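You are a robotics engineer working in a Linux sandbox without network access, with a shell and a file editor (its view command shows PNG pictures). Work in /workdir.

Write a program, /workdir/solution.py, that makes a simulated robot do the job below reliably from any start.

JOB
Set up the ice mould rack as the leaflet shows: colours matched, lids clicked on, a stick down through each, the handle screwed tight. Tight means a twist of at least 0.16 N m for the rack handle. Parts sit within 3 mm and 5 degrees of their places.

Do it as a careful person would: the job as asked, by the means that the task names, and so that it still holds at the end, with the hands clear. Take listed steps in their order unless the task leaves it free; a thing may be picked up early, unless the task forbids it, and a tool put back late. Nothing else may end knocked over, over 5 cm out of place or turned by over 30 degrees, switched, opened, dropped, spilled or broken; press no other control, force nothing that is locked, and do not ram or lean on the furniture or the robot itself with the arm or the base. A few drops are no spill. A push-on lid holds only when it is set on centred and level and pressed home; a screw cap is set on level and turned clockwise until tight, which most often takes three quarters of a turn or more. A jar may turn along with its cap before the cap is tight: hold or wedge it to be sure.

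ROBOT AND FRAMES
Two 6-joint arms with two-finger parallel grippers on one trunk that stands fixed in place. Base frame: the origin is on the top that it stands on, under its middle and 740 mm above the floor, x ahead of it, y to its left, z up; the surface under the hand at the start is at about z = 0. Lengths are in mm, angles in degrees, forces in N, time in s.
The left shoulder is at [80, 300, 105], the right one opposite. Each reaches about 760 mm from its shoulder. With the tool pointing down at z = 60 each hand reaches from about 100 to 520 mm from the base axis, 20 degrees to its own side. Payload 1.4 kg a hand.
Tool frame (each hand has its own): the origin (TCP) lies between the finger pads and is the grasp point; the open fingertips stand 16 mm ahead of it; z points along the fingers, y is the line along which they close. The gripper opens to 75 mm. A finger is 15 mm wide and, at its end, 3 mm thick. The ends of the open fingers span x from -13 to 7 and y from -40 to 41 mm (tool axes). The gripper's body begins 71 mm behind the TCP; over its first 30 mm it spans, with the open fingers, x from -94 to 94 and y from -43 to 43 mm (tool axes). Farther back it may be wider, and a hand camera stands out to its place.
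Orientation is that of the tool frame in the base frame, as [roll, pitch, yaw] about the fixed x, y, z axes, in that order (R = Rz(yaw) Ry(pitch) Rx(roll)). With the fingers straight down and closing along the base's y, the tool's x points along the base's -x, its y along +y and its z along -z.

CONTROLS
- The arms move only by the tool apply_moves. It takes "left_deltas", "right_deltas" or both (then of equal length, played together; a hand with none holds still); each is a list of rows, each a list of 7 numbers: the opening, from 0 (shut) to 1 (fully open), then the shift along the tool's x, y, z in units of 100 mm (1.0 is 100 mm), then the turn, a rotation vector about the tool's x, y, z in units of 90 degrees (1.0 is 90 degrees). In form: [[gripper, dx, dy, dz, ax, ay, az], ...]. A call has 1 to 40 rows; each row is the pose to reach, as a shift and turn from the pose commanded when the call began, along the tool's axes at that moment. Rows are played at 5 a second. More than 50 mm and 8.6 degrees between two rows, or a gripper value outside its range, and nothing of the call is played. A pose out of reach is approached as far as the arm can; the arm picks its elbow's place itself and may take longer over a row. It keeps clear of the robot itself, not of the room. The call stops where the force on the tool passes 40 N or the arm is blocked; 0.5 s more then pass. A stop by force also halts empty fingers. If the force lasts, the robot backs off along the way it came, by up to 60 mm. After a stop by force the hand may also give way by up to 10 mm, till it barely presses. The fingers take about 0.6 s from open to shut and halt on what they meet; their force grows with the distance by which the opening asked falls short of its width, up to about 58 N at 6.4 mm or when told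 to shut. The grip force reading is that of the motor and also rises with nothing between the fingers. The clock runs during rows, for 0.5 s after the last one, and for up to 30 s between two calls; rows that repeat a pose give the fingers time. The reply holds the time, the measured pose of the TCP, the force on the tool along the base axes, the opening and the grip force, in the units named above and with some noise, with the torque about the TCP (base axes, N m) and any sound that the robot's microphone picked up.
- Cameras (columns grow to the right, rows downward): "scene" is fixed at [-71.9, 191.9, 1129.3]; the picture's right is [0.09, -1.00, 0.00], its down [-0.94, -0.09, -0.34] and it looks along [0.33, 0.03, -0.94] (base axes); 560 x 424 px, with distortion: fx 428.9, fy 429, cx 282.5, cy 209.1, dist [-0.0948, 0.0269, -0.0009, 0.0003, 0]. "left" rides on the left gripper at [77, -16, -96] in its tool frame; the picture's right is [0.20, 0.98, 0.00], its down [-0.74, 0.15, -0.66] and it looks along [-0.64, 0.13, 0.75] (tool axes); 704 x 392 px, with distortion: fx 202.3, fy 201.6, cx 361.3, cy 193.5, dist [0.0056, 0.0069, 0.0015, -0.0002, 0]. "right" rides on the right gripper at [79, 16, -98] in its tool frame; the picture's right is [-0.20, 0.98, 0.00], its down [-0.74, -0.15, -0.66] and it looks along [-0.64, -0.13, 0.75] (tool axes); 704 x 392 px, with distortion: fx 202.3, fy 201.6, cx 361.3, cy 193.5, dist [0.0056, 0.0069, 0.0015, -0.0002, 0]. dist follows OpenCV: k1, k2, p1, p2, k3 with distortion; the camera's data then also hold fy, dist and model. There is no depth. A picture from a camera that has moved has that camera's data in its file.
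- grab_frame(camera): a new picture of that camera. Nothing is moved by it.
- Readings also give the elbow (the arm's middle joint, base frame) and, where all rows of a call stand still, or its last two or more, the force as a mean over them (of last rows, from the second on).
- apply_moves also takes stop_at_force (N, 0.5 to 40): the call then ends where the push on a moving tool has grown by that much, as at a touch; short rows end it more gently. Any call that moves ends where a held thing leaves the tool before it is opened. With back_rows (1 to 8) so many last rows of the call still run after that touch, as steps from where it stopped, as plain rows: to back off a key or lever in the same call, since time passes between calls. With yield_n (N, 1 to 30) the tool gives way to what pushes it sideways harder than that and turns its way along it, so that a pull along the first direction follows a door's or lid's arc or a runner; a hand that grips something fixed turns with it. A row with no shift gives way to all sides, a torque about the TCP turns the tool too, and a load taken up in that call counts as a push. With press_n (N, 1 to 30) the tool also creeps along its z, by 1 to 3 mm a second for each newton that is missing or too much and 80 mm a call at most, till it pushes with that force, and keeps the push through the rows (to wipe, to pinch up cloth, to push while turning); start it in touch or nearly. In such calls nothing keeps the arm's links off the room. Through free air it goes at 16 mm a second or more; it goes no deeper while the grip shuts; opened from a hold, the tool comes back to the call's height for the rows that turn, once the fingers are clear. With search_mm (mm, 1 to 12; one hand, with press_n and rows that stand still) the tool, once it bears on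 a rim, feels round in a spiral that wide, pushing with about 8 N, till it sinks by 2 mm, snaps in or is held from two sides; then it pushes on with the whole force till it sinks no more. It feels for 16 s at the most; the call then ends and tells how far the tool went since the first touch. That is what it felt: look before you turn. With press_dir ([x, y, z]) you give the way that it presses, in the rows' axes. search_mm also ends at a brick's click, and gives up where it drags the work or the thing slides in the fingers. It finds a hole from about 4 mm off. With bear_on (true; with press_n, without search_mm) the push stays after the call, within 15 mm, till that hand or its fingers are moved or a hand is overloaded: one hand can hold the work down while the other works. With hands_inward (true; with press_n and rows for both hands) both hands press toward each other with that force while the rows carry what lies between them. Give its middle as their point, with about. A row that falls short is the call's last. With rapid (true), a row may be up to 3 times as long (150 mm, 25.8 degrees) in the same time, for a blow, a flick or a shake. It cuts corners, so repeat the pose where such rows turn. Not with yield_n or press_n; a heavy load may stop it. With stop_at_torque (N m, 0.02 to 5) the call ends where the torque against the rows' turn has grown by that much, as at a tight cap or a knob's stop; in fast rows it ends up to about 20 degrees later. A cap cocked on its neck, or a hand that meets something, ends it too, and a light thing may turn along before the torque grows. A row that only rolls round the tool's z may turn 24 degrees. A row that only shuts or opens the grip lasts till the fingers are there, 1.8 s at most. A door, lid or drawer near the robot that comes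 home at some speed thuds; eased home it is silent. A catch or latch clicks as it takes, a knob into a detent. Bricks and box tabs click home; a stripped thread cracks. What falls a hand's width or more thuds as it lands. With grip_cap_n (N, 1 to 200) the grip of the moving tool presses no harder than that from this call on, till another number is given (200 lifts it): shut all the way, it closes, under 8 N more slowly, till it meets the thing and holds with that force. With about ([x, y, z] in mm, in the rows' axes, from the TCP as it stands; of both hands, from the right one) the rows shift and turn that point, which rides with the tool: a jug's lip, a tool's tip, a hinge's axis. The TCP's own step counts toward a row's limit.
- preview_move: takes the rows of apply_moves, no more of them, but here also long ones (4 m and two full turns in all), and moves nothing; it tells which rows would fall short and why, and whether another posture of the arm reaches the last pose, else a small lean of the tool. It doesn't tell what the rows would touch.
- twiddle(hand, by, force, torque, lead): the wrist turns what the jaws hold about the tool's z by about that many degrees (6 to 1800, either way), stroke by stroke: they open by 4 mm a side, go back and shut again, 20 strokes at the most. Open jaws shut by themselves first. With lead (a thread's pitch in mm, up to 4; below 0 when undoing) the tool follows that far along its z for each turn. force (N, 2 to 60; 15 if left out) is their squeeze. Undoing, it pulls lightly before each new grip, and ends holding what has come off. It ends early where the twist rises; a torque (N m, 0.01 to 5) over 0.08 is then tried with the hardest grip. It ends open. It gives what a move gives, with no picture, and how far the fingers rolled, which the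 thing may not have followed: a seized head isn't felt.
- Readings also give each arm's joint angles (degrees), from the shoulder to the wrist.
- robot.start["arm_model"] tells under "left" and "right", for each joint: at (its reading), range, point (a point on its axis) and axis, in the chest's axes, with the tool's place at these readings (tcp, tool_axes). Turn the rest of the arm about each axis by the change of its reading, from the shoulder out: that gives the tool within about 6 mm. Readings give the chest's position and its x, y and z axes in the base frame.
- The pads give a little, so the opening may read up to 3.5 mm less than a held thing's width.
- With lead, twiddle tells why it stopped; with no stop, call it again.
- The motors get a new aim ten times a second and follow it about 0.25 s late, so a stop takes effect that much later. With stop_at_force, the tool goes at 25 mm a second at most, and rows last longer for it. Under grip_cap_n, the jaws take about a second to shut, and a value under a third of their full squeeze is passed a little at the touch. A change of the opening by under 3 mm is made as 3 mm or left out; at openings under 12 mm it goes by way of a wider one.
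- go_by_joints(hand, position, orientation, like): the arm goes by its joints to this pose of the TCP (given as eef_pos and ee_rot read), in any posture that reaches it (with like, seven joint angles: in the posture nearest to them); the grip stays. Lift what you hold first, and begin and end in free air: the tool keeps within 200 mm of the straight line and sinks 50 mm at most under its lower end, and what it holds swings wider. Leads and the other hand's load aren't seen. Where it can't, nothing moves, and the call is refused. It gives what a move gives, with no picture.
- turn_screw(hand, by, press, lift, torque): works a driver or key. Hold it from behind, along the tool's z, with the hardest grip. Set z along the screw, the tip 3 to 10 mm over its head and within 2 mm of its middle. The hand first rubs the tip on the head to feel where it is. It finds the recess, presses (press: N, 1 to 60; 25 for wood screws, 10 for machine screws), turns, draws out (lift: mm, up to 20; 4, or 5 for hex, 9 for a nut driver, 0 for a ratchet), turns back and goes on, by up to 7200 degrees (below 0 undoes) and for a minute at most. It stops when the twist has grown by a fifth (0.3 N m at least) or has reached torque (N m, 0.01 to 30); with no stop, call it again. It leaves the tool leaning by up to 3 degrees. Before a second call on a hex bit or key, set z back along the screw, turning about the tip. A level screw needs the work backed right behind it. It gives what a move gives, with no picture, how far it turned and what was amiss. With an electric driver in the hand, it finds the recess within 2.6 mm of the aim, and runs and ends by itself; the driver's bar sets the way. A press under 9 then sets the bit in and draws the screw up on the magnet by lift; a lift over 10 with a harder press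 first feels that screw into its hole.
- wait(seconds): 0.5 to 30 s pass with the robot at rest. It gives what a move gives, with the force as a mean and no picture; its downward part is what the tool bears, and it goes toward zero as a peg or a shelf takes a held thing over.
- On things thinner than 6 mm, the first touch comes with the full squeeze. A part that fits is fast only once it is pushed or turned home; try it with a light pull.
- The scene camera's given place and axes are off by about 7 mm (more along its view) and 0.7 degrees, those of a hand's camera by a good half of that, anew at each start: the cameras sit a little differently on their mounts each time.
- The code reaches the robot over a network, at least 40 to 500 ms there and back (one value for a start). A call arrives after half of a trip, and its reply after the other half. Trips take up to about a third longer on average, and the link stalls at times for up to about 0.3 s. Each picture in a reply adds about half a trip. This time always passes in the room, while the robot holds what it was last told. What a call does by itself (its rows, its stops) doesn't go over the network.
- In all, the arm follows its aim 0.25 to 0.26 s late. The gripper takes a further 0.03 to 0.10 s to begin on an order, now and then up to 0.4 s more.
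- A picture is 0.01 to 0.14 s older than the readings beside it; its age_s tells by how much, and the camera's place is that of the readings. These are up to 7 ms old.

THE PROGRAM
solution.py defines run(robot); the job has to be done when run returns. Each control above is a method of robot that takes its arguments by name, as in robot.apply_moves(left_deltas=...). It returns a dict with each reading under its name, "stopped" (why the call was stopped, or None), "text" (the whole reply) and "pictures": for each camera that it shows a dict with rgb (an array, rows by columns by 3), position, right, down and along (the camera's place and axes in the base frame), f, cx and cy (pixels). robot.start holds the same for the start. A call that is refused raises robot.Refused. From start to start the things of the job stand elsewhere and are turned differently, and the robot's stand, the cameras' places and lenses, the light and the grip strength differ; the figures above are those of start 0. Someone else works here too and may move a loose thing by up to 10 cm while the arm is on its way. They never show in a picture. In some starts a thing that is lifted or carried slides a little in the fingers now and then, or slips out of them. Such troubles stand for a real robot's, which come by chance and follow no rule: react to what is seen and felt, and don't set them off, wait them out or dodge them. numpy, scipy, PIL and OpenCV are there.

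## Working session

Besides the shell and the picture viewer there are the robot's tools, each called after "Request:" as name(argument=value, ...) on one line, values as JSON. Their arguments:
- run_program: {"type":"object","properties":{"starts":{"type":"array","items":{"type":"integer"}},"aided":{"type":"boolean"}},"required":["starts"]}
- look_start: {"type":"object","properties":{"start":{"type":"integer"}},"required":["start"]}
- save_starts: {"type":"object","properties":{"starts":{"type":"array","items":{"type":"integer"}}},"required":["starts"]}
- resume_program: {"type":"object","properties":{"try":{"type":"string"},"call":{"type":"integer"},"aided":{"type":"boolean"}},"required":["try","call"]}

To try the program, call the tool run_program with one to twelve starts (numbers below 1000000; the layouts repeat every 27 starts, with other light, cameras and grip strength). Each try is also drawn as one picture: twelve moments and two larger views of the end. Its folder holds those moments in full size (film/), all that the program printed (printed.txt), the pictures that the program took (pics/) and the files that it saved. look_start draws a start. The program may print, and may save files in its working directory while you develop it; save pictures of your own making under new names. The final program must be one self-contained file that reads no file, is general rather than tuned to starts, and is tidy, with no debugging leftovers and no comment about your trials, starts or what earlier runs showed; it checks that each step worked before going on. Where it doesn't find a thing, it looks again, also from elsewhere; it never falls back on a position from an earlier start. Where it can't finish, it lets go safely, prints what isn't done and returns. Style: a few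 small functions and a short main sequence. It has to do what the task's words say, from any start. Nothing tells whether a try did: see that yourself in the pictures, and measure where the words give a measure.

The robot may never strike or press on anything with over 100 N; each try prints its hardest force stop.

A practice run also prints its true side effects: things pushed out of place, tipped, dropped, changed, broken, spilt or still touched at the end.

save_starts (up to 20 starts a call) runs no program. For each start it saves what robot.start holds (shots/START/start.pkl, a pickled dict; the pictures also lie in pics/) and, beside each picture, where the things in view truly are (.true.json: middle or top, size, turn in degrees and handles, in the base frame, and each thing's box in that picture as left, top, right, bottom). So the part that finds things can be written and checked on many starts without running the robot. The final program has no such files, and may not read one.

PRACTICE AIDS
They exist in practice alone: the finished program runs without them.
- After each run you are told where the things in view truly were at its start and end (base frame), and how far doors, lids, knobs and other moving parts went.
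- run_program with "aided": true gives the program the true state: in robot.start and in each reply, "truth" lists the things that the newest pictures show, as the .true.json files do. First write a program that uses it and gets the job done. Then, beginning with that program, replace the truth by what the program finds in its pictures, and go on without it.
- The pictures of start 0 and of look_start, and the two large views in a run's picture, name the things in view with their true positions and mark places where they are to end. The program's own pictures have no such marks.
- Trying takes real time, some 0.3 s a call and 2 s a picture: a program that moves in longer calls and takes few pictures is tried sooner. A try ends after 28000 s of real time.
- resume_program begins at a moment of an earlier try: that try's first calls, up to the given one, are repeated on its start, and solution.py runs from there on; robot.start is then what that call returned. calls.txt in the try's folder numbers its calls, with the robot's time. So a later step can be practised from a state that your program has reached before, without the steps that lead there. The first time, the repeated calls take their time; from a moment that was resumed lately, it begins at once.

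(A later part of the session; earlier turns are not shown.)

```bash
cd /workdir/dev; cat src/f_things.py
```

```text
# ---------------------------------------------------------------- the things of the job

KNOB = 105.0  # how far the middle of the handle's knob is from its foot


class Thing:
    """Something whose shape is known. Its own origin is the middle of its foot, and z runs up through it."""

    centre, fewest = 0.0, 20  # the height of its middle; the fewest points of its edges that show it well
    oriented, home_grasps = False, None  # whether orient has been at work; the grasps that it goes home in, if they differ
    slip = [3, 0.7, 2, 1, 3, 1]  # how far it may be from where it is thought to be in the fingers, along and about the tool's axes
    patience = np.inf  # how often it may miss its place before it is set down for a new grip
    pieces = ()  # the corners of its convex pieces
    riders = ()  # the parts that help to show it, each with its pose in this thing's axes

    def __init__(self, place, colour=None):
        self.place, self.colour = place, colour
        self.hole = None  # where in the rack it has been put
        self.others = None  # the obstacles that may hide it
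        self.score, self.checked = 1.0, False  # how sure it is, and whether it has been seen from near by
        self.failures, self.looks = [], 0  # the tool poses that have not got it home; how often it has been looked for
        self.misses = 0  # how often it has not gone in since it was taken

    def __str__(self):
        return COLOURS[self.colour] + type(self).__name__.lower()

    @classmethod
    def lying(cls, colour, middle, yaw=0.0, tilt=0.0):
        """One that has its middle here and leans by tilt toward yaw."""
        return cls(pose(spin(Z, yaw) @ spin(Y, tilt), middle) @ shift(0, 0, -cls.centre), colour)

    @property
    def middle(self):
        return apply(self.place, self.centre * Z)

    @property
    def tilt(self):
        return tilt_of(self.place)

    def solids(self):
        return [(self.place, solid) for solid in self.bulk]

    def hidden(self, view, points):
        return np.zeros(len(points), bool) if self.others is None else self.others.hide(points, view.eye)

    def marks(self, view, place, reach):
        """Marks on its edges if it had this pose, and how many points of these are in view."""
        marks, step = (np.concatenate(column) for column in zip(*self.edges(view, place, reach)))
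        step[self.hidden(view, apply(place, marks[:, :3]))] = np.nan
        marks, count = marks[step > 9], np.isfinite(step).sum()
        for part, seat in self.riders:
            more, seen = part.marks(view, place @ seat, reach)
            marks, count = np.r_[marks, np.c_[apply(seat, more[:, :3]), more[:, 3:]]], count + seen
        return marks, count

    def refit(self, views, spread=None, reaches=(8, 5, 3, 2), pivot=None):
        """Moves its edges onto those in the pictures. The spread is for a shift and a turn in the pivot's axes."""
        pivot = shift(self.middle) if pivot is None else pivot
        x, relative = np.zeros(6), inv(pivot) @ self.place
        for reach in reaches:
            marks = [(view, found) for view in views if len(found := self.marks(view, self.place, reach)[0]) >= 4]
            if marks:
                x = solve(lambda x: np.concatenate([misses(view, found, nudged(pivot, x) @ relative) for view, found in marks]),
                          self.freedom() if spread is None else spread, reach / 2, x, 2)
                self.place = nudged(pivot, x) @ relative
        sunk = min([0] + [apply(self.place, corners)[:, 2].min() + 2 for corners in self.pieces])
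        if sunk < 0 and views:
            ray = self.middle - views[0].eye
            self.place = shift(-sunk * ray / min(ray[2], -30)) @ self.place

    def agreement(self, view):
        """The share of its visible edges that the picture has, when it may be shifted a little."""
        marks, count = self.marks(view, self.place, 3)
        off = misses(view, marks, self.place) - grid(*[np.arange(-2, 2.1, 0.5)] * 2).reshape(-1, 2) @ marks[:, 5:].T
        return ramp(abs(off) - 0.3 * view.scale(self.middle), 1.3, 0.5).sum(1).max() / max(count, self.fewest)

    def likeness(self, views):
        """How well the pictures that show its place agree that it is there, from 0 to 1; None if none does."""
        scores = [ramp(colouring, 0, 0.7) * self.agreement(view) for view in views if (colouring := self.colouring(view)) is not None]
        return np.mean(sorted(scores)[len(scores) // 3:]) if scores else None

    def colouring(self, view):
        """How well its colours fit those in the picture; None if too little of it is in view."""
        return 1.0

    def orient(self, view):
        """Makes out what only a picture from near by shows."""

    def goes_home(self, grip, width):
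        """Whether it can be put in its place with this grip."""
        return True

    def search(self, view, places):
        """Moves it to the one of these poses that lays the longest stretches of its silhouette on steps in the picture."""
        def support(place):
            _, uv, normal = self.silhouette(view, place, 90)
            lengths = np.linalg.norm(uv - np.roll(uv, 1, 0), axis=1)
            uv = uv + grid((-1.5, 0, 1.5), [0])
            steps = np.linalg.norm(view.colours(uv + 1.2 * normal) - view.colours(uv - 1.2 * normal), axis=-1)
            return np.nansum((ramp(steps, 6, 22) - 0.5) * np.minimum(lengths, np.roll(lengths, -1)), 1).max()
        self.place = max(places, key=support)

    def silhouette(self, view, place, count):
        """The outlines of its convex pieces, without what lies within another piece."""
        pieces = [outline(view, place, corners, count // (2 if n else 1)) for n, corners in enumerate(self.pieces)]
        points, uv, normal = (np.vstack(column) for column in zip(*pieces))
        keep = np.ones(len(uv), bool)
        for _, rim, out in pieces:
            if len(rim) and len(pieces) > 1:
                keep &= (uv @ out.T - (rim * out).sum(1)).max(1) > -0.5
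        return points[keep], uv[keep], normal[keep]

    def tinted(self, view):
        return lambda rgb: np.dstack([rgb, 120 * view.tint(rgb, self.colour)])


class Plastic(Thing):
    """A mould or a lid."""

    def holes(self):
        return np.flatnonzero(Rack.hole_colours == self.colour)

    def edges(self, view, place, reach):
        """Steps along its rim, and along its silhouette except where the rim or the rack's colour would mislead."""
        radius, height, sign = self.rim
        eye = unit(apply(inv(place), view.eye) - height * Z)
        all_round = sign < 0 and reach <= 3 and eye[2] > 0.25
        points, uv, normal = self.silhouette(view, place, 64)
        marks, step = edge_marks(view, points, uv, normal, reach, self.tinted(view) if reach > 2 else None)
        if self.hole is not None:
            step[view.tint(view.colours(uv + normal * (reach + 1)), self.colour) > 0.4] = np.nan
        yield marks, np.where(all_round & (points[:, 2] > height - 8), np.nan, step)
        points, uv, normal = outline(view, place, circle(radius, height, 64), 48)
        keep = all_round | (eye[2] > 0.25) & (points @ unit(eye * (1, 1, 0)) > 0.3 * radius)
        marks, step = edge_marks(view, points[keep], uv[keep], normal[keep], reach, brightness, sign)
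        yield marks, 1.7 * step

    def colouring(self, view):
        """How much more its inside has its colour than its surroundings do."""
        points, uv, normal = outline(view, self.place, self.pieces[0][::2], 24)
        seen = ~self.hidden(view, apply(self.place, points))
        if seen.sum() < 8:
            return None
        inward = (uv[seen].mean(0) - uv[seen]) * np.array([0.2, 0.55])[:, None, None]
        *inside, around = view.tint(view.colours(uv[seen] + np.r_[inward, [normal[seen] * (1.5 + 2 * view.scale(self.middle))]]), self.colour)
        if np.isfinite(inside).sum() < 16:
            return None
        return np.nanmean(inside) - (self.hole is None) * np.nansum(around) / max(np.isfinite(around).sum(), 1)


class Mould(Plastic):
    centre, focus, height, rim = 37.0, 37.0, 70.0, (22.8, 70, -1)
    seat, release, rises = 6.0, 8.0, (25, 54)
    slip, patience = [3, 0.7, 2, 1.5, 3, 1.5], 1
    pieces = [np.r_[circle(17.5, -1, 64), circle(24, 70, 64)]]
    bulk = [(0, 0, 17.5, 24.5, 0, 70)]
    balls = beads((0, 0, 14, 22), (0, 0, 58, 28), count=2)
    grasps = ([Grasp(pinch(62, 6, lean), ANY_WAY, 48, 66, 10, abs(lean) / 15) for lean in range(-60, 61, 12)]
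              + [Grasp(pinch(50, 10, side * lean), ANY_WAY, 45, 66, 10, lean / 15) for lean in (72, 85, 100, 115, 130) for side in (-1, 1)]
              + [Grasp(pinch(30, 14, side * lean), ANY_WAY, 41, 54, 10, 9) for lean in (75, 90, 105) for side in (-1, 1)])

    def rests(self, spot, azimuth):
        """How it can be left on a spot of the table: standing, or lying with its mouth sideways or toward the arm."""
        return [shift(spot)] + [self.lying(None, spot + 21 * Z, azimuth + yaw, 84.5).place for yaw in (95, 180, -95)]

    def freedom(self):
        return [20, 20, 4, 0.3, 0.3, 0.01] if self.tilt < 10 else [20, 20, 4, 6, 6, 12]

    def edges(self, view, place, reach):
        """Seen straight into its mouth, its floor is all that shows how it leans."""
        yield from super().edges(view, place, reach)
        eye = apply(inv(place), view.eye)
        if self.hole is None and np.hypot(*eye[:2]) < 0.25 * eye[2] and eye[2] < 230:
            points, uv, normal = outline(view, place, circle(16, 2, 64), 32)
            marks, step = edge_marks(view, points, uv, normal, reach, lambda rgb: 150 * chroma(rgb) / (rgb.max(-1) + 15), -1)
            clear = np.hypot(*(points + (eye - points) * self.height / eye[2])[:, :2].T) < 20
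            yield marks, np.where(clear & (step > 9), step, np.nan)


class Lid(Plastic):
    """A cap, and on it a boss with a funnel to the slot, which lies along x."""

    centre, focus, height, rim = 10.0, 10.0, 25.0, (27.3, 11, 1)
    seat, release, rises, patience = 68.5, 68.5, (25, 26), 3
    pieces = [drum(27.3, 0, 11), box((-10, -5.8, 11), (10, 5.8, height))]
    bulk = [(0, 0, 27.3, 27.3, 0, 11), (10, 5.8, 0, 0, 11, height)]
    balls = np.c_[circle(22, 6, 12), np.full(12, 8)]
    by_boss = [Grasp(pinch(11 + abs(lean) / 10, 16, lean, turn), EITHER_WAY, width, width + 20, 20, abs(lean) / 10 + turn / 60)
               for lean in range(-40, 31, 10) for turn, width in ((0, 11.5), (90, 20))]
    by_skirt = [Grasp(pinch(3.5 + abs(lean) / 8, 16, lean), ANY_WAY, 54.5, 72, 10, 3 + abs(lean) / 10) for lean in (-40, -25, -10, 10, 25)]
    grasps = by_boss + by_skirt
    home_grasps = by_boss + [NO_GRASP] * len(by_skirt)

    def goes_home(self, grip, width):
        return width < 30

    def rests(self, spot, azimuth):
        return [level_pose(*spot[:2], yaw, spot[2]) for yaw in (0, 45, 90, 135)]

    def freedom(self):
        return [20, 20, 4, 4, 4, 4 if self.oriented else 0.01]

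    def edges(self, view, place, reach):
        yield from super().edges(view, place, reach)
        if self.oriented and reach <= 3:
            for corners in (self.pieces[1], self.pieces[1][1::2]):
                yield edge_marks(view, *outline(view, place, corners, 20), 2)

    def orient(self, view):
        """Turns it so that the boss's top is brighter than the funnel and the surroundings."""
        def frame(half_length, half_width, z):
            return np.r_[grid(np.linspace(-half_length, half_length, 7), (-half_width, half_width), [z]).reshape(-1, 3),
                         grid((-half_length, half_length), (-half_width / 3, half_width / 3), [z]).reshape(-1, 3)]
        zones = np.r_[frame(5, 0.7, self.height - 2), frame(8.7, 4.6, self.height), frame(11.7, 7.4, self.height)]
        weights = np.repeat([-1, 1.6, -0.6], len(zones) // 3)
        places = self.place @ pose(spin(Z, np.arange(0, 180, 4))[:, None], grid(*[np.linspace(-2, 2, 7)] * 2, [0]).reshape(-1, 3))
        scores = np.nan_to_num(np.log(brightness(view.at(apply(places, zones))) + 10) @ weights)
        self.place, self.oriented = places[scores.max(1).argmax(), 24], True
        self.refit([view], None, (2, 2))


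class Stick(Thing):
    """Its width lies along x, and its ends are round."""

    centre, focus, height, fewest = 57.0, 82.0, 114.0, 8
    seat, release, rises = 9.0, 68.0, (34, 38)
    slip, slid = [1.5, 0.5, 1, 0.7, 2, 0.3], 0.0
    spine = np.outer(np.arange(5, 111, 3), Z)
    foot = (5 * (Z - spin(Y, np.arange(-90, 91, 10)) @ Z)[:, None] + (Y, -Y)).reshape(-1, 3)
    pieces = [np.r_[foot, height * Z - foot]]
    bulk = [(5, 1, 0, 0, 0, height)]
    balls = beads((0, 0, 4, 6), (0, 0, 110, 6), count=10)
    by_faces = [Grasp(pinch(height, 8, lean), EITHER_WAY, 2, 24, 20, abs(lean) / 15 + max(lean, 0) / 4 + abs(height - 58) / 20)
                for lean in range(-50, 51, 10) for height in (48, 58, 72, 90)]
    by_edges = [Grasp(pinch(height, 8, lean, 90), EITHER_WAY, 10, 22, 20, 2 + abs(lean) / 15 + abs(height - 58) / 20)
                for lean in range(-60, 0, 10) for height in (48, 58, 72, 90)]
    grasps = by_faces + by_edges

    def holes(self):
        return range(6)

    def rests(self, spot, azimuth):
        return [level_pose(*spot[:2], yaw, spot[2]) for yaw in (0, 90)]

    def freedom(self):
        return [1.5, 1.5, 0.1, 1, 1.5, 0.01]

    def likeness(self, views):
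        return max((ramp(colouring, 0, 0.7) for view in views if (colouring := self.colouring(view)) is not None), default=None)

    def strip(self, view, place):
        """Its middle line in a picture: the pixels, the normals, and half its width there."""
        _, uv, normal = line(view, place, self.spine, Z)
        half = sum(abs(((view.project(apply(place, self.spine + side)) - uv) * normal).sum(1, keepdims=True)) for side in (5 * X, Y))
        return uv, normal, np.maximum(half, 1.2)

    def colouring(self, view):
        """How much of it is pale, and unlike what lies to both sides."""
        uv, normal, half = (column[~self.hidden(view, apply(self.place, self.spine))] for column in self.strip(view, self.place))
        middle, *flanks = (view.colours(uv + side * (half + 2) * normal) for side in (0, -1, 1))
        r, g, b = middle.T
        pale = ramp(r - b, 0, 12) * ramp(r - g, -30, -15) * ramp(b / (r + 1), 0.25, 0.38)
        scores = pale * ramp(np.linalg.norm(middle - flanks, axis=-1).min(0), 10, 30)
        return np.nanmean(scores) if np.isfinite(scores).sum() > 4 else None

    def overhang(self, view, place, farthest):
        """The picture's direction toward its foot, and how many pixels farther than that its strip runs; NaN if the strip has no clear end."""
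        uv, normal, half = self.strip(view, place)
        down, beyond = unit(uv[0] - uv[3]), np.arange(-45, farthest, 0.5)
        foot = ((view.project(apply(place, self.foot)) - uv[0]) @ down).max()
        strip = view.colours(uv[0] + np.outer(beyond + foot, down) + np.outer((0, -1, 1), (half[0] + 2.2) * normal[0])[:, None])
        seen = np.isfinite(strip).all((0, 2))
        if self.hole is not None or not seen[beyond < -8].any():
            return down, np.nan
        beyond, strip = beyond[seen], strip[:, seen]
        total = stands_out(strip, np.median(strip[0, :20], 0)).cumsum() - 0.004 * beyond ** 2
        end = beyond[total.argmax()] + 0.25
        return down, end if total.max() > total[abs(beyond - end) > 3].max(initial=-9) + 1 else np.nan

    def edges(self, view, place, reach):
        """The strip along its middle line, and its foot where that strip ends."""
        uv, normal, half = self.strip(view, place)
        yield edge_marks(view, self.spine, uv, normal, reach, half=half)
        down, end = self.overhang(view, place, 20)
        if np.isfinite(end):
            points, uv, normal = outline(view, place, self.foot, 120)
            tip = normal @ down > 0.75
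            yield np.c_[points, uv + end * down, normal][tip], np.full(tip.sum(), 99.0)

    def slide(self, view):
        """Lets it slide down in the fingers, or takes that back, where its foot is far off in the picture."""
        down, end = self.overhang(view, self.place, 50)
        if abs(end) > (3 if self.slid else 7):
            slides = np.arange(-self.slid, 30, 0.5)
            runs = (view.project(apply(self.place, np.outer(-slides, Z))) - view.project(self.place[:3, 3])) @ down
            slide = slides[np.nan_to_num(abs(runs - end), nan=999).argmin()]
            self.place, self.slid = self.place @ up(-slide), self.slid + slide

    def search(self, view, places):
        """Its edges tell wide turns already."""


class Handle(Thing):
    """A steel socket, a rod and a black knob, which counts as its middle."""

    centre, focus, height = KNOB, 80.0, 116.0
    seat, release, rises, squeeze, tight = 50.0, 57.0, (30, 19), 30, False
    slip = [1, 0.7, 0.4, 1, 0.3, 1]
    pieces = [drum(15.2, 95, 116), drum(7, 0, 19), drum(3.9, 19, 95)]
    bulk = [(0, 0, 7, 5, 0, 95), (0, 0, 16, 16, 95, 116)]
    balls = np.r_[beads((0, 0, 6, 9), (0, 0, 88, 7), count=7), [(0, 0, KNOB, 19)]]
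    grasps = ([Grasp(pinch(KNOB, 8, lean), ANY_WAY, 31, 50, 30, abs(abs(lean) - 66) / 15) for lean in (-60, -70, -85, -100, 60, 72, 85, 100)]
              + [Grasp(pinch(height, 13, side * lean), ANY_WAY, 8, 24, 30, 9 + abs(lean - 85) / 30 + (65 - height) / 20)
                 for height in (65, 40) for lean in (70, 85, 100, 115, 130) for side in (-1, 1)])
    home_grasps = [Grasp(pinch(KNOB, 4, -22), ANY_WAY, 31, 50, 30)] * 2 + [NO_GRASP] * (len(grasps) - 2)

    def holes(self):
        return [6]

    def goes_home(self, grip, width):
        """It has to be held from above, with its socket in the camera's view."""
        return -38 < lean_of(grip) < -6

    def rests(self, spot, azimuth):
        return [self.lying(None, spot + 16 * Z + spin(Z, yaw) @ (50 * X), yaw, 85).place for yaw in azimuth + np.array([-90, -45, 0, 45, 90])]

    def freedom(self):
        return [20, 20, 0.3, 0.5, 0.5, 12] if self.oriented else [20, 20, 4, 3, 3, 12]

    def orient(self, view):
        """Lays it on the table or on a board, whichever the picture shows round its knob."""
        knob = view.project(self.middle)
        around = view.at(view.on_level(knob, 20) * (1, 1, 0) + circle(30, BOARD / 2))
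        pale = np.nansum(view.tint(around, PALE)) / (np.nansum(view.woodiness(around)) + 1)
        self.place = self.lying(None, view.on_level(knob, 16 + BOARD * ramp(pale, 0.3, 0.7)), heading(self.place[:3, 2]), 85).place
        self.oriented = True
        self.refit([view], None, (5, 3, 2))

    def edges(self, view, place, reach):
        points, uv, normal = self.silhouette(view, place, 60)
        for some, feature in ((points[:, 2] > 94, None), (points[:, 2] <= 94, self.tinted(view))):
            yield edge_marks(view, points[some], uv[some], normal[some], reach, feature)

    @staticmethod
    def rod_scores(view, places):
        """For each of these poses, how much of the rod is colder in colour than the wood to both sides of it; NaN if it is out of view."""
        axis = apply(places, np.outer(np.arange(36, 88, 5), Z))
        aside = 11 * unit(np.cross(axis - view.eye, places[..., None, :3, 2]))
        rod, flanks = view.at(axis), np.minimum(warmth(view.at(axis - aside)), warmth(view.at(axis + aside)))
        scores = ramp(greyness(rod), 0, 0.5) * ramp(flanks - np.maximum(warmth(rod), 0), 0.1, 0.35)
        seen = np.isfinite(scores).sum(-1)
        return np.where(seen > 5, np.nansum(scores, -1) / np.maximum(seen, 1), np.nan)

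    def colouring(self, view):
        score = (self.rod_scores(view, self.place) if self.middle[2] < 45 else 1) * greyness(view.at(self.middle + circle(7, n=6))).mean()
        return score if np.isfinite(score) and not self.hidden(view, self.middle[None]).any() else None


class Holder(Thing):
    """The block in which the sticks stand in a row along x, on a board."""

    centre, fewest, shown_by = 30.0, 40, Stick
    slots = np.arange(-2.5, 3) * 36
    bulk = [(110, 14, 0, 0, -BOARD, centre)]

    def freedom(self):
        return [10, 10, 0.01, 0.01, 0.01, 2]

    def edges(self, view, place, reach):
        """Steps round its top, and round its dark empty slots."""
        yield edge_marks(view, *outline(view, place, box((-108, -14, 0), (108, 14, self.centre))[1::2], 40), reach)
        for slot in self.slots:
            if all(abs(seat[0, 3] - slot) > 9 for _, seat in self.riders):
                yield edge_marks(view, *outline(view, place, box((slot - 6, -1.7, 0), (slot + 6, 1.7, self.centre))[1::2], 10), reach, brightness, -1)


class Rack(Thing):
    """Its y runs from the green holes to the purple ones."""

    centre, fewest, stud_top, shown_by = 48.0, 60, 62.0, Lid
    holes = np.array([[x, y, 48.0] for y in (76, 0, -76) for x in (46, -46)])
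    hole_colours = np.repeat([PURPLE, ORANGE, GREEN], 2)
    bulk = [(83, 118, 0, 0, 0, centre), (0, 0, 8, 5, centre, stud_top)]
    by_stud = Grasp(pinch(53, 16, 0), ANY_WAY, 8, 24, 30)

    def seat_for(self, part, hole, z):
        """The pose of a part in this hole, or on the stud, with its foot so high."""
        return self.place @ level_pose(*np.r_[self.holes, [Z]][hole, :2], 90, z)

    def freedom(self):
        return [8, 8, 0.01, 0.01, 0.01, 2]

    def edges(self, view, place, reach):
        """Steps in colourfulness at both edges of the rings round its holes."""
        for hole, colour in zip(self.holes, self.hole_colours):
            for radius, side in ((30.7, 1), (23.2, -1)):
                points, uv, normal = outline(view, place, hole + circle(radius, n=96))
                marks, step = edge_marks(view, points, uv, normal * side, reach, chroma, 1)
                yield marks, step * (hue(view.colours(marks[:, 3:5] - 1.5 * marks[:, 5:]), colour) > 0.5)
```

```bash
cd /workdir/dev; cat src/b_view.py src/g_find.py
```

```text
# ---------------------------------------------------------------- pictures

PURPLE, ORANGE, GREEN, STEEL, PALE = range(5)
COLOURS = ("purple ", "orange ", "green ", "", "")


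def balanced(rgb, casts):
    """A picture with its grain smoothed and the camera's colour cast taken out, which is told by the greys in its pictures so far."""
    rgb = cv2.GaussianBlur(np.float32(rgb), (0, 0), 0.65)
    some = rgb[::3, ::3].reshape(-1, 3)
    greys = some[(some.min(1) > 0.68 * some.max(1)) & (some.max(1) < 245) & (some.max(1) > 40)]
    casts.append(np.median(greys / greys.mean(1, keepdims=True), 0) if len(greys) > 200 else np.ones(3))
    cast = np.median(casts, 0)
    return np.uint8(np.clip(rgb / (1 + (cast - 1) * ramp(rgb.max(-1, keepdims=True), 250, 210)) + 0.5, 0, 255))


def brightness(rgb):
    return rgb.mean(-1)


def chroma(rgb):
    return np.ptp(rgb, axis=-1)


def greyness(rgb):
    return ramp(chroma(rgb) / (rgb.max(-1) + 15), 0.32, 0.15)


def warmth(rgb):
    return (rgb[..., 0] - rgb[..., 2]) / np.interp(rgb[..., 1], [0, 30, 70, 130, 255], [25, 45, 70, 90, 90])


def yellowness(rgb):
    """About 0.5 for the table's wood, and 0.7 for that of the boards and sticks."""
    return (rgb[..., 1] - rgb[..., 2]) / np.maximum(rgb[..., 0] - rgb[..., 2], 1)


def hue(rgb, colour):
    """How near the hue is to purple, orange or green, from 0 to 1, however pale it is."""
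    r, g, b = np.moveaxis(rgb, -1, 0)
    floor = 3 + 0.04 * g
    if colour == PURPLE:
        return ramp(b - g, floor, 2.5 * floor) * ramp(r - g, -0.1 * floor, floor) * ramp((b - g) / (abs(r - g) + 4), 0.45, 0.7)
    if colour == ORANGE:
        return ramp(r - b, 2 * floor, 4 * floor) * ramp(r - g, -floor, 0) * ramp(g - b, 0, floor)
    return ramp(g - b, floor, 3 * floor) * ramp(g - r, 0.1 * floor, floor)


def camera_pose(picture):
    u, _, v = np.linalg.svd(np.c_[picture["right"], picture["down"], picture["along"]])
    return pose(u @ v, picture["position"])


class View:
    """A hand camera's picture, with the joint angles and the opening that were read for it."""

    TABLE = grid(range(20, 500, 8), range(-300, 500, 8), [0])

    def __init__(self, picture, arm):
        self.arm, self.q, self.width = arm, arm.q.copy(), arm.width
        self.focal, self.centre = np.array([picture["f"], picture["fy"]]), np.array([picture["cx"], picture["cy"]])
        self.dist = np.array(picture["dist"], float)
        self.pixels = cv2.cvtColor(balanced(picture["rgb"], arm.casts), cv2.COLOR_RGB2RGBA)
        self.place()
        table = warmth(self.at(self.TABLE))
        arm.wood = np.r_[arm.wood, table[table > 0.45]][-20000:]
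        self.wood = np.median(arm.wood)

    def place(self):
        """Works out where the camera was, and blanks the pixels that the robot's own hand covers."""
        self.tool = self.arm.tool_at(self.q)
        self.camera = self.tool @ self.arm.mount()
        self.eye = self.camera[:3, 3]
        mask = np.full(self.pixels.shape[:2], 255, np.uint8)
        for corners in hand_pieces(self.width):
            uv = self.project(apply(self.tool, corners))
            cv2.fillConvexPoly(mask, cv2.convexHull(np.int32(uv[np.isfinite(uv[:, 0])])), 0)
        self.pixels[..., 3] = cv2.erode(mask, np.ones((5, 5)))

    def project(self, points):
        p = (np.asarray(points, float) - self.eye) @ self.camera[:3, :3]
        depth = np.where(p[..., 2] > 0.3 * np.linalg.norm(p, axis=-1), p[..., 2], np.nan)
        x, y, (k1, k2, p1, p2, k3) = p[..., 0] / depth, p[..., 1] / depth, self.dist
        r = x * x + y * y
        grow = 1 + r * (k1 + r * (k2 + r * k3))
        bent = [x * grow + 2 * p1 * x * y + p2 * (r + 2 * x * x), y * grow + p1 * (r + 2 * y * y) + 2 * p2 * x * y]
        return np.stack(bent, -1) * self.focal + self.centre

    def on_level(self, uv, z):
        """Where the ray through a pixel meets the height z."""
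        flat = cv2.undistortPoints(((uv - self.centre) / self.focal).reshape(1, 1, 2), np.eye(3), self.dist)
        ray = self.camera[:3, :3] @ np.r_[flat[0, 0], 1]
        return self.eye + ray * (z - self.eye[2]) / min(ray[2], -1e-3)

    def scale(self, point):
        """Pixels per millimetre at a point."""
        return self.focal[0] / max((point - self.eye) @ self.camera[:3, 2], 20)

    def colours(self, uv=None):
        """The colours at pixel places of any shape, or all of them; NaN outside the picture and on the hand."""
        found = self.pixels
        if uv is not None:
            flat = np.clip(np.nan_to_num(uv, nan=-9), -9, 9999).reshape(-1, 2).astype(np.float32)
            found = cv2.remap(found, np.resize(flat, (len(flat) // 512 + 1, 512, 2)), None, cv2.INTER_LINEAR)
            found = found.reshape(-1, 4)[:len(flat)].reshape(*uv.shape[:-1], 4)
        return np.where(found[..., 3:] > 250, np.float32(found[..., :3]), np.float32("nan"))

    def at(self, points):
        return self.colours(self.project(points))

    def woodiness(self, rgb):
        yellow = yellowness(rgb)
        return ramp(yellow, 0.3, 0.4) * ramp(yellow, 1.2, 1) * ramp(warmth(rgb) / self.wood, 1.55, 1.3) * ramp(greyness(rgb), 1, 0.45)

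    def tint(self, rgb, colour):
        """How well colours fit a part, from 0 to 1; orange has to stand out from the wood of the table."""
        if colour == PURPLE:
            r, g, b = np.moveaxis(rgb, -1, 0)
            return ramp((b - g + 0.2 * (r - g)) / (g + 15), 0.06, 0.2) * ramp((r - g) / (g + 15), 0.03, 0.15)
        if colour == ORANGE:
            return hue(rgb, ORANGE) * ramp(warmth(rgb) / self.wood, 1.25, 1.55)
        if colour == PALE:
            return self.woodiness(rgb) * ramp(yellowness(rgb), 0.55, 0.62)
        return hue(rgb, GREEN) if colour == GREEN else greyness(rgb)


def edge_marks(view, points, uv, normal, reach, feature=None, sign=None, half=None):
    """Looks across an outline, reach pixels to each side, for a step. Gives marks (point, pixel found, normal) and the steps' heights.

    With a sign, only steps count where the feature falls (1) or rises (-1) along the normal.
    With half, it looks for a strip that is twice so many pixels wide."""
    steps = np.arange(-reach - 1, reach + 1.01, 0.5)

    def falls(uv):
        profile = view.colours(uv[:, None] + normal[:, None] * steps[:, None])
        profile = feature(profile) if feature else profile
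        fall = profile[:, :-2] - profile[:, 2:]
        return np.linalg.norm(fall, axis=-1) if sign is None else np.maximum(fall * sign, 0)
    fall = falls(uv) if half is None else np.sqrt(falls(uv - normal * half) * falls(uv + normal * half))
    seen, fall, steps = np.isfinite(fall).all(1), np.nan_to_num(fall), steps[1:-1]
    best = (fall * (1 - 0.4 * (steps / (reach + 1)) ** 2)).argmax(1)
    height = fall[np.arange(len(best)), best]
    weight = np.maximum(fall - 0.4 * height[:, None], 0) * (abs(steps - steps[best, None]) <= 1.5)
    offset = (weight * steps).sum(1) / (weight.sum(1) + 1e-9)
    return np.c_[points, uv + normal * offset[:, None], normal], np.where(seen, height, np.nan)


def stands_out(strip, own):
    """From -1 to 1: whether the colours along a line are rather shades of this one than those to its sides, which the strip holds after them."""
    shades = np.outer(np.clip(strip[0] @ own / (own @ own + 1), 0.8, 1.15), own)
    plain, owned, uneven = (((a - b) ** 2).sum(-1) for a, b in ((strip[0], strip[1:].mean(0)), (strip[0], shades), strip[1:]))
    return (plain - owned) / (200 + plain + owned + uneven / 2)


def outline(view, place, corners, count=48):
    """Points along the outline of a convex shape: in its own axes, as pixels, and the outward normals there."""
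    uv = view.project(apply(place, corners))
    if not np.isfinite(uv).all():
        return np.zeros((0, 3)), np.zeros((0, 2)), np.zeros((0, 2))
    hull = cv2.convexHull(uv.astype(np.float32), returnPoints=False)[:, 0]
    ahead = np.roll(hull, -1)
    lengths = np.linalg.norm(uv[ahead] - uv[hull], axis=1)
    at = (np.arange(count) + 0.5) * lengths.sum() / count
    side = np.searchsorted(lengths.cumsum(), at)
    back = ((lengths.cumsum()[side] - at) / lengths[side])[:, None]
    points = corners[hull[side]] * back + corners[ahead[side]] * (1 - back)
    return points, view.project(apply(place, points)), unit(uv[ahead[side]] - uv[hull[side]])[:, ::-1] * [1, -1]


def line(view, place, points, direction):
    """Like an outline, for points on straight lines that run in this direction."""
    uv = view.project(apply(place, points))
    return points, uv, unit(view.project(apply(place, points + direction)) - uv)[:, ::-1] * [1, -1]


def misses(view, marks, place):
    """How many pixels each mark lies off the thing's outline."""
    return ((view.project(apply(place, marks[:, :3])) - marks[:, 3:5]) * marks[:, 5:7]).sum(1)


def solve(residuals, spread, scale=1.0, start=None, rounds=4):
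    """Robust least squares for small corrections whose likely size is known."""
    spread = np.asarray(spread, float)
    x = np.zeros(len(spread)) if start is None else np.array(start, float)
    for _ in range(rounds):
        miss = residuals(x)
        slope = np.nan_to_num([(residuals(x + step) - miss) / 1e-4 for step in 1e-4 * np.diag(spread)]) / scale
        miss, move = np.nan_to_num(miss) / scale, np.zeros(len(x))
        for _ in range(4):
            weighted = slope / (1 + (miss + move @ slope) ** 2)
            move = -np.linalg.solve(weighted @ slope.T + np.eye(len(x)), weighted @ miss + x / spread)
        x = x + move * spread
    return x


# ---------------------------------------------------------------- finding things

def search_rack(view, tops):
    """The likeliest rack pose in a picture and its score; tops is the height of what each hole holds, or 0."""
    cell = 4
    radius = np.hypot(*np.mgrid[-11:12, -11:12]) * cell
    table = grid(range(20, 620, cell), range(-420, 580, cell), [0])[:, :, 0]
    above = {z: view.at(table + (z or Rack.centre) * Z) for z in {0, *tops}}
    bare = np.array([(0, 38, 0), (0, -38, 0), (0, 105, 0), (0, -105, 0), (74, 38, 0), (74, -38, 0), (-74, 38, 0), (-74, -38, 0)])

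    def match(z, colour):
        inside, around = (radius <= 27, radius > 33) if z else ((radius >= 22) & (radius <= 32), radius > 38)
        found = np.float32(np.nan_to_num(view.tint(above[z], colour) if z else hue(above[z], colour)))
        return cv2.GaussianBlur(cv2.filter2D(found, -1, inside / inside.sum() - around / around.sum()), (0, 0), 1)

    maps = [match(z, colour) for z, colour in zip(tops, Rack.hole_colours)]
    maps += [cv2.GaussianBlur(np.nan_to_num(2 * greyness(above[0]) - 1), (0, 0), 1.5)] * len(bare)
    best = (-9, None)
    for yaw in range(-45, 46, 3):
        steps = np.round(apply(level_pose(0, 0, yaw), np.r_[Rack.holes, bare])[:, :2] / cell).astype(int)
        each = np.array([np.roll(found, -step, (0, 1)) for found, step in zip(maps, steps)])
        score = each[:6].mean(0) + np.maximum(each[0:6:2], each[1:6:2]).min(0) + 0.4 * each[6:].mean(0)
        at = np.unravel_index(score.argmax(), score.shape)
        best = max(best, (score[at], level_pose(*table[at][:2], yaw)), key=lambda found: found[0])
    return best


def sight_rack(view, place, slop):
    """The empty rack's pose as one picture shows it when the camera's aim may be off by slop degrees, or None."""
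    probes = np.array([Rack.holes[:, None] + circle(radius, n=20) for radius in (27, 34, 18)]).reshape(-1, 3)
    for step, count in ((1.2, int(slop / 1.2)), (0.4, 2)):
        turns = [rot([a * step, b * step, 0]) for a in range(-count, count + 1) for b in range(-count, count + 1)]
        places = view.camera @ pose(turns) @ inv(view.camera) @ place
        seen = view.at(apply(places, probes)).reshape(len(places), 3, 3, -1, 3)
        place = places[(sum(np.nansum(hue(seen[:, :, colour], colour), -1) for colour in range(3)) @ [1, -0.5, -0.5]).argmax()]
    rack = Rack(place)
    rack.refit([view], [20, 20, 20, 5, 5, 5], (6, 5, 4, 3, 2, 2))
    marks = rack.marks(view, rack.place, 2)[0]
    marks = marks[abs(misses(view, marks, rack.place)) < 0.8]
    return rack.place if len(marks) > 130 and len(np.unique(np.round(marks[:, 1] / 76))) == 3 else None


def search_holder(views, slots):
    """The likeliest pose of the holder that has sticks at these slots: pale strips that stand out, and dark marks at the other slots."""
    cell = 3
    table = grid(range(150, 560, cell), range(-500, 500, cell), [0])[:, :, 0]
    strips, dark, seen = np.zeros((3, *table.shape[:2]))
    for view in views:
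        near = np.linalg.norm(table - view.eye, axis=-1) < 520
        aside = 9 * unit(np.cross(table[near] - view.eye, Z))
        for z in (75, 95, 112):
            middle, *flanks = (view.at(table[near] + z * Z + side * aside) for side in (0, -1, 1))
            contrast = np.min([np.linalg.norm(middle - flank, axis=-1) for flank in flanks], 0)
            strips[near] += np.nan_to_num(view.tint(middle, PALE) * ramp(contrast, 10, 40))
            seen[near] += np.isfinite(contrast)
        middle, *around = (view.at(table[near] + (BOARD + Holder.centre) * Z + step) for step in (0, 7 * X, -7 * X, 12 * Y, -12 * Y))
        dark[near] += np.nan_to_num(3 * ramp(brightness(middle) / (brightness(np.array(around)).min(0) + 1), 0.9, 0.6) * view.tint(np.mean(around, 0), PALE))
    votes = [cv2.GaussianBlur((strips if abs(slot - np.array(slots)).min() < 9 else dark) / (seen + 6), (0, 0), 0.7) for slot in Holder.slots]
    best = (-1, None)
    for yaw in range(50, 131):
        steps = np.round(np.outer(Holder.slots, spin(Z, yaw)[:2, 0]) / cell).astype(int)
        score = sum(np.roll(found, -step, (0, 1)) for found, step in zip(votes, steps)) * (1 - abs(yaw - 90) / 1000)
        at = np.unravel_index(score.argmax(), score.shape)
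        best = max(best, (score[at], level_pose(*table[at][:2], yaw, BOARD)), key=lambda found: found[0])
    return best[1]


def blobs(view, colour):
    """Patches as big as a part of this colour (for steel, as the handle's knob): middle, spot on the table, and share of wood round each."""
    rgb = view.colours()
    mask = np.uint8(view.tint(rgb, colour) > 0.5)
    if colour == STEEL:
        mask = cv2.morphologyEx(mask * (brightness(rgb) < 0.6 * np.nanmedian(brightness(rgb))), cv2.MORPH_CLOSE, np.ones((5, 5)))
        mask = cv2.morphologyEx(mask, cv2.MORPH_OPEN, np.ones((5, 5)))
    _, _, stats, centres = cv2.connectedComponentsWithStats(mask, connectivity=4)
    low, high = (250, 4000) if colour == STEEL else (400, 12000)
    for centre, (_, _, width, height, area) in zip(centres[1:], stats[1:]):
        spot = view.on_level(centre, 25) if area > 50 else 9999 * X
        if -120 < spot[0] < 660 and abs(spot[1]) < 820 and low < area / view.scale(spot) ** 2 < high:
            around = view.woodiness(view.colours(centre + circle(0.6, n=24)[:, :2] * (width + 8, height + 8)))
            yield centre, spot, np.nansum(around) / max(np.isfinite(around).sum(), 8)


def guesses(view, colour, centre, floor):
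    """The parts and poses that might explain a blob, on a floor of this height."""
    if colour == STEEL:
        knob = view.on_level(centre, floor + 15)
        handles = [Handle.lying(STEEL, knob, yaw, 88) for yaw in range(0, 360, 3)]
        return [handles[np.nan_to_num(Handle.rod_scores(view, np.array([handle.place for handle in handles]))).argmax()]]
    poses = [(Lid, 12, 0, 0), (Mould, 37, 0, 0)] + [(Mould, 21, yaw, 85) for yaw in range(0, 360, 30)]
    poses += [(Mould, 32, yaw, 55) for yaw in range(0, 360, 60)]
    return [kind.lying(colour, view.on_level(centre, floor + z), yaw, tilt) for kind, z, yaw, tilt in poses]


def nearest_views(views, point, count):
    showing = [view for view in views if np.isfinite(view.at(point + circle(22, n=6))[:, 0]).sum() >= 4]
    return sorted(showing, key=lambda view: np.linalg.norm(view.eye - point))[:count]


def explain(views, view, parts, others):
    """Those of the guesses that look best in one picture, fitted to the nearest ones, each with its score."""
    ranked = sorted(((part.colouring(view) or 0, n) for n, part in enumerate(parts)), reverse=True)
    for part in [parts[n] for rank, (colouring, n) in enumerate(ranked) if colouring > 0.3 and (rank < 2 or parts[n].tilt < 1)]:
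        near, part.others = nearest_views(views, part.middle, 4), others
        if np.median([score for other in near + [view] if (score := part.colouring(other)) is not None] + [0]) > 0.15:
            part.refit(near)
            yield part.likeness(near) or 0, part


def find_parts(views, colours, solids, wanted):
    """The moulds, lids and handles of these colours that the pictures show on the table at wanted spots, the surest first."""
    found = []
    for colour in colours:
        others = Obstacles(solids + [solid for score, part in found if score > 0.7 for solid in part.solids()])
        seen = [(view, centre, spot) for view in views for centre, spot, wood in blobs(view, colour) if wood > 0.25 and wanted(spot)]
        for view, centre, spot in sorted(seen, key=lambda blob: np.linalg.norm(blob[0].eye - blob[2])):
            sure = [part.middle for score, part in found if part.colour == colour and score > 0.7]
            if not any(np.linalg.norm(view.project(point) - centre) < 22 * view.scale(spot) for point in sure):
                found += explain(views, view, guesses(view, colour, centre, BOARD / 2), others)
    kept = []
    for score, part in sorted(found, key=lambda one: -one[0]):
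        if score > 0.3 and 2 < part.middle[2] < 55 and all(np.linalg.norm((part.middle - other.middle)[:2]) > 38 for other in kept):
            part.score = score
            kept.append(part)
    return kept
```

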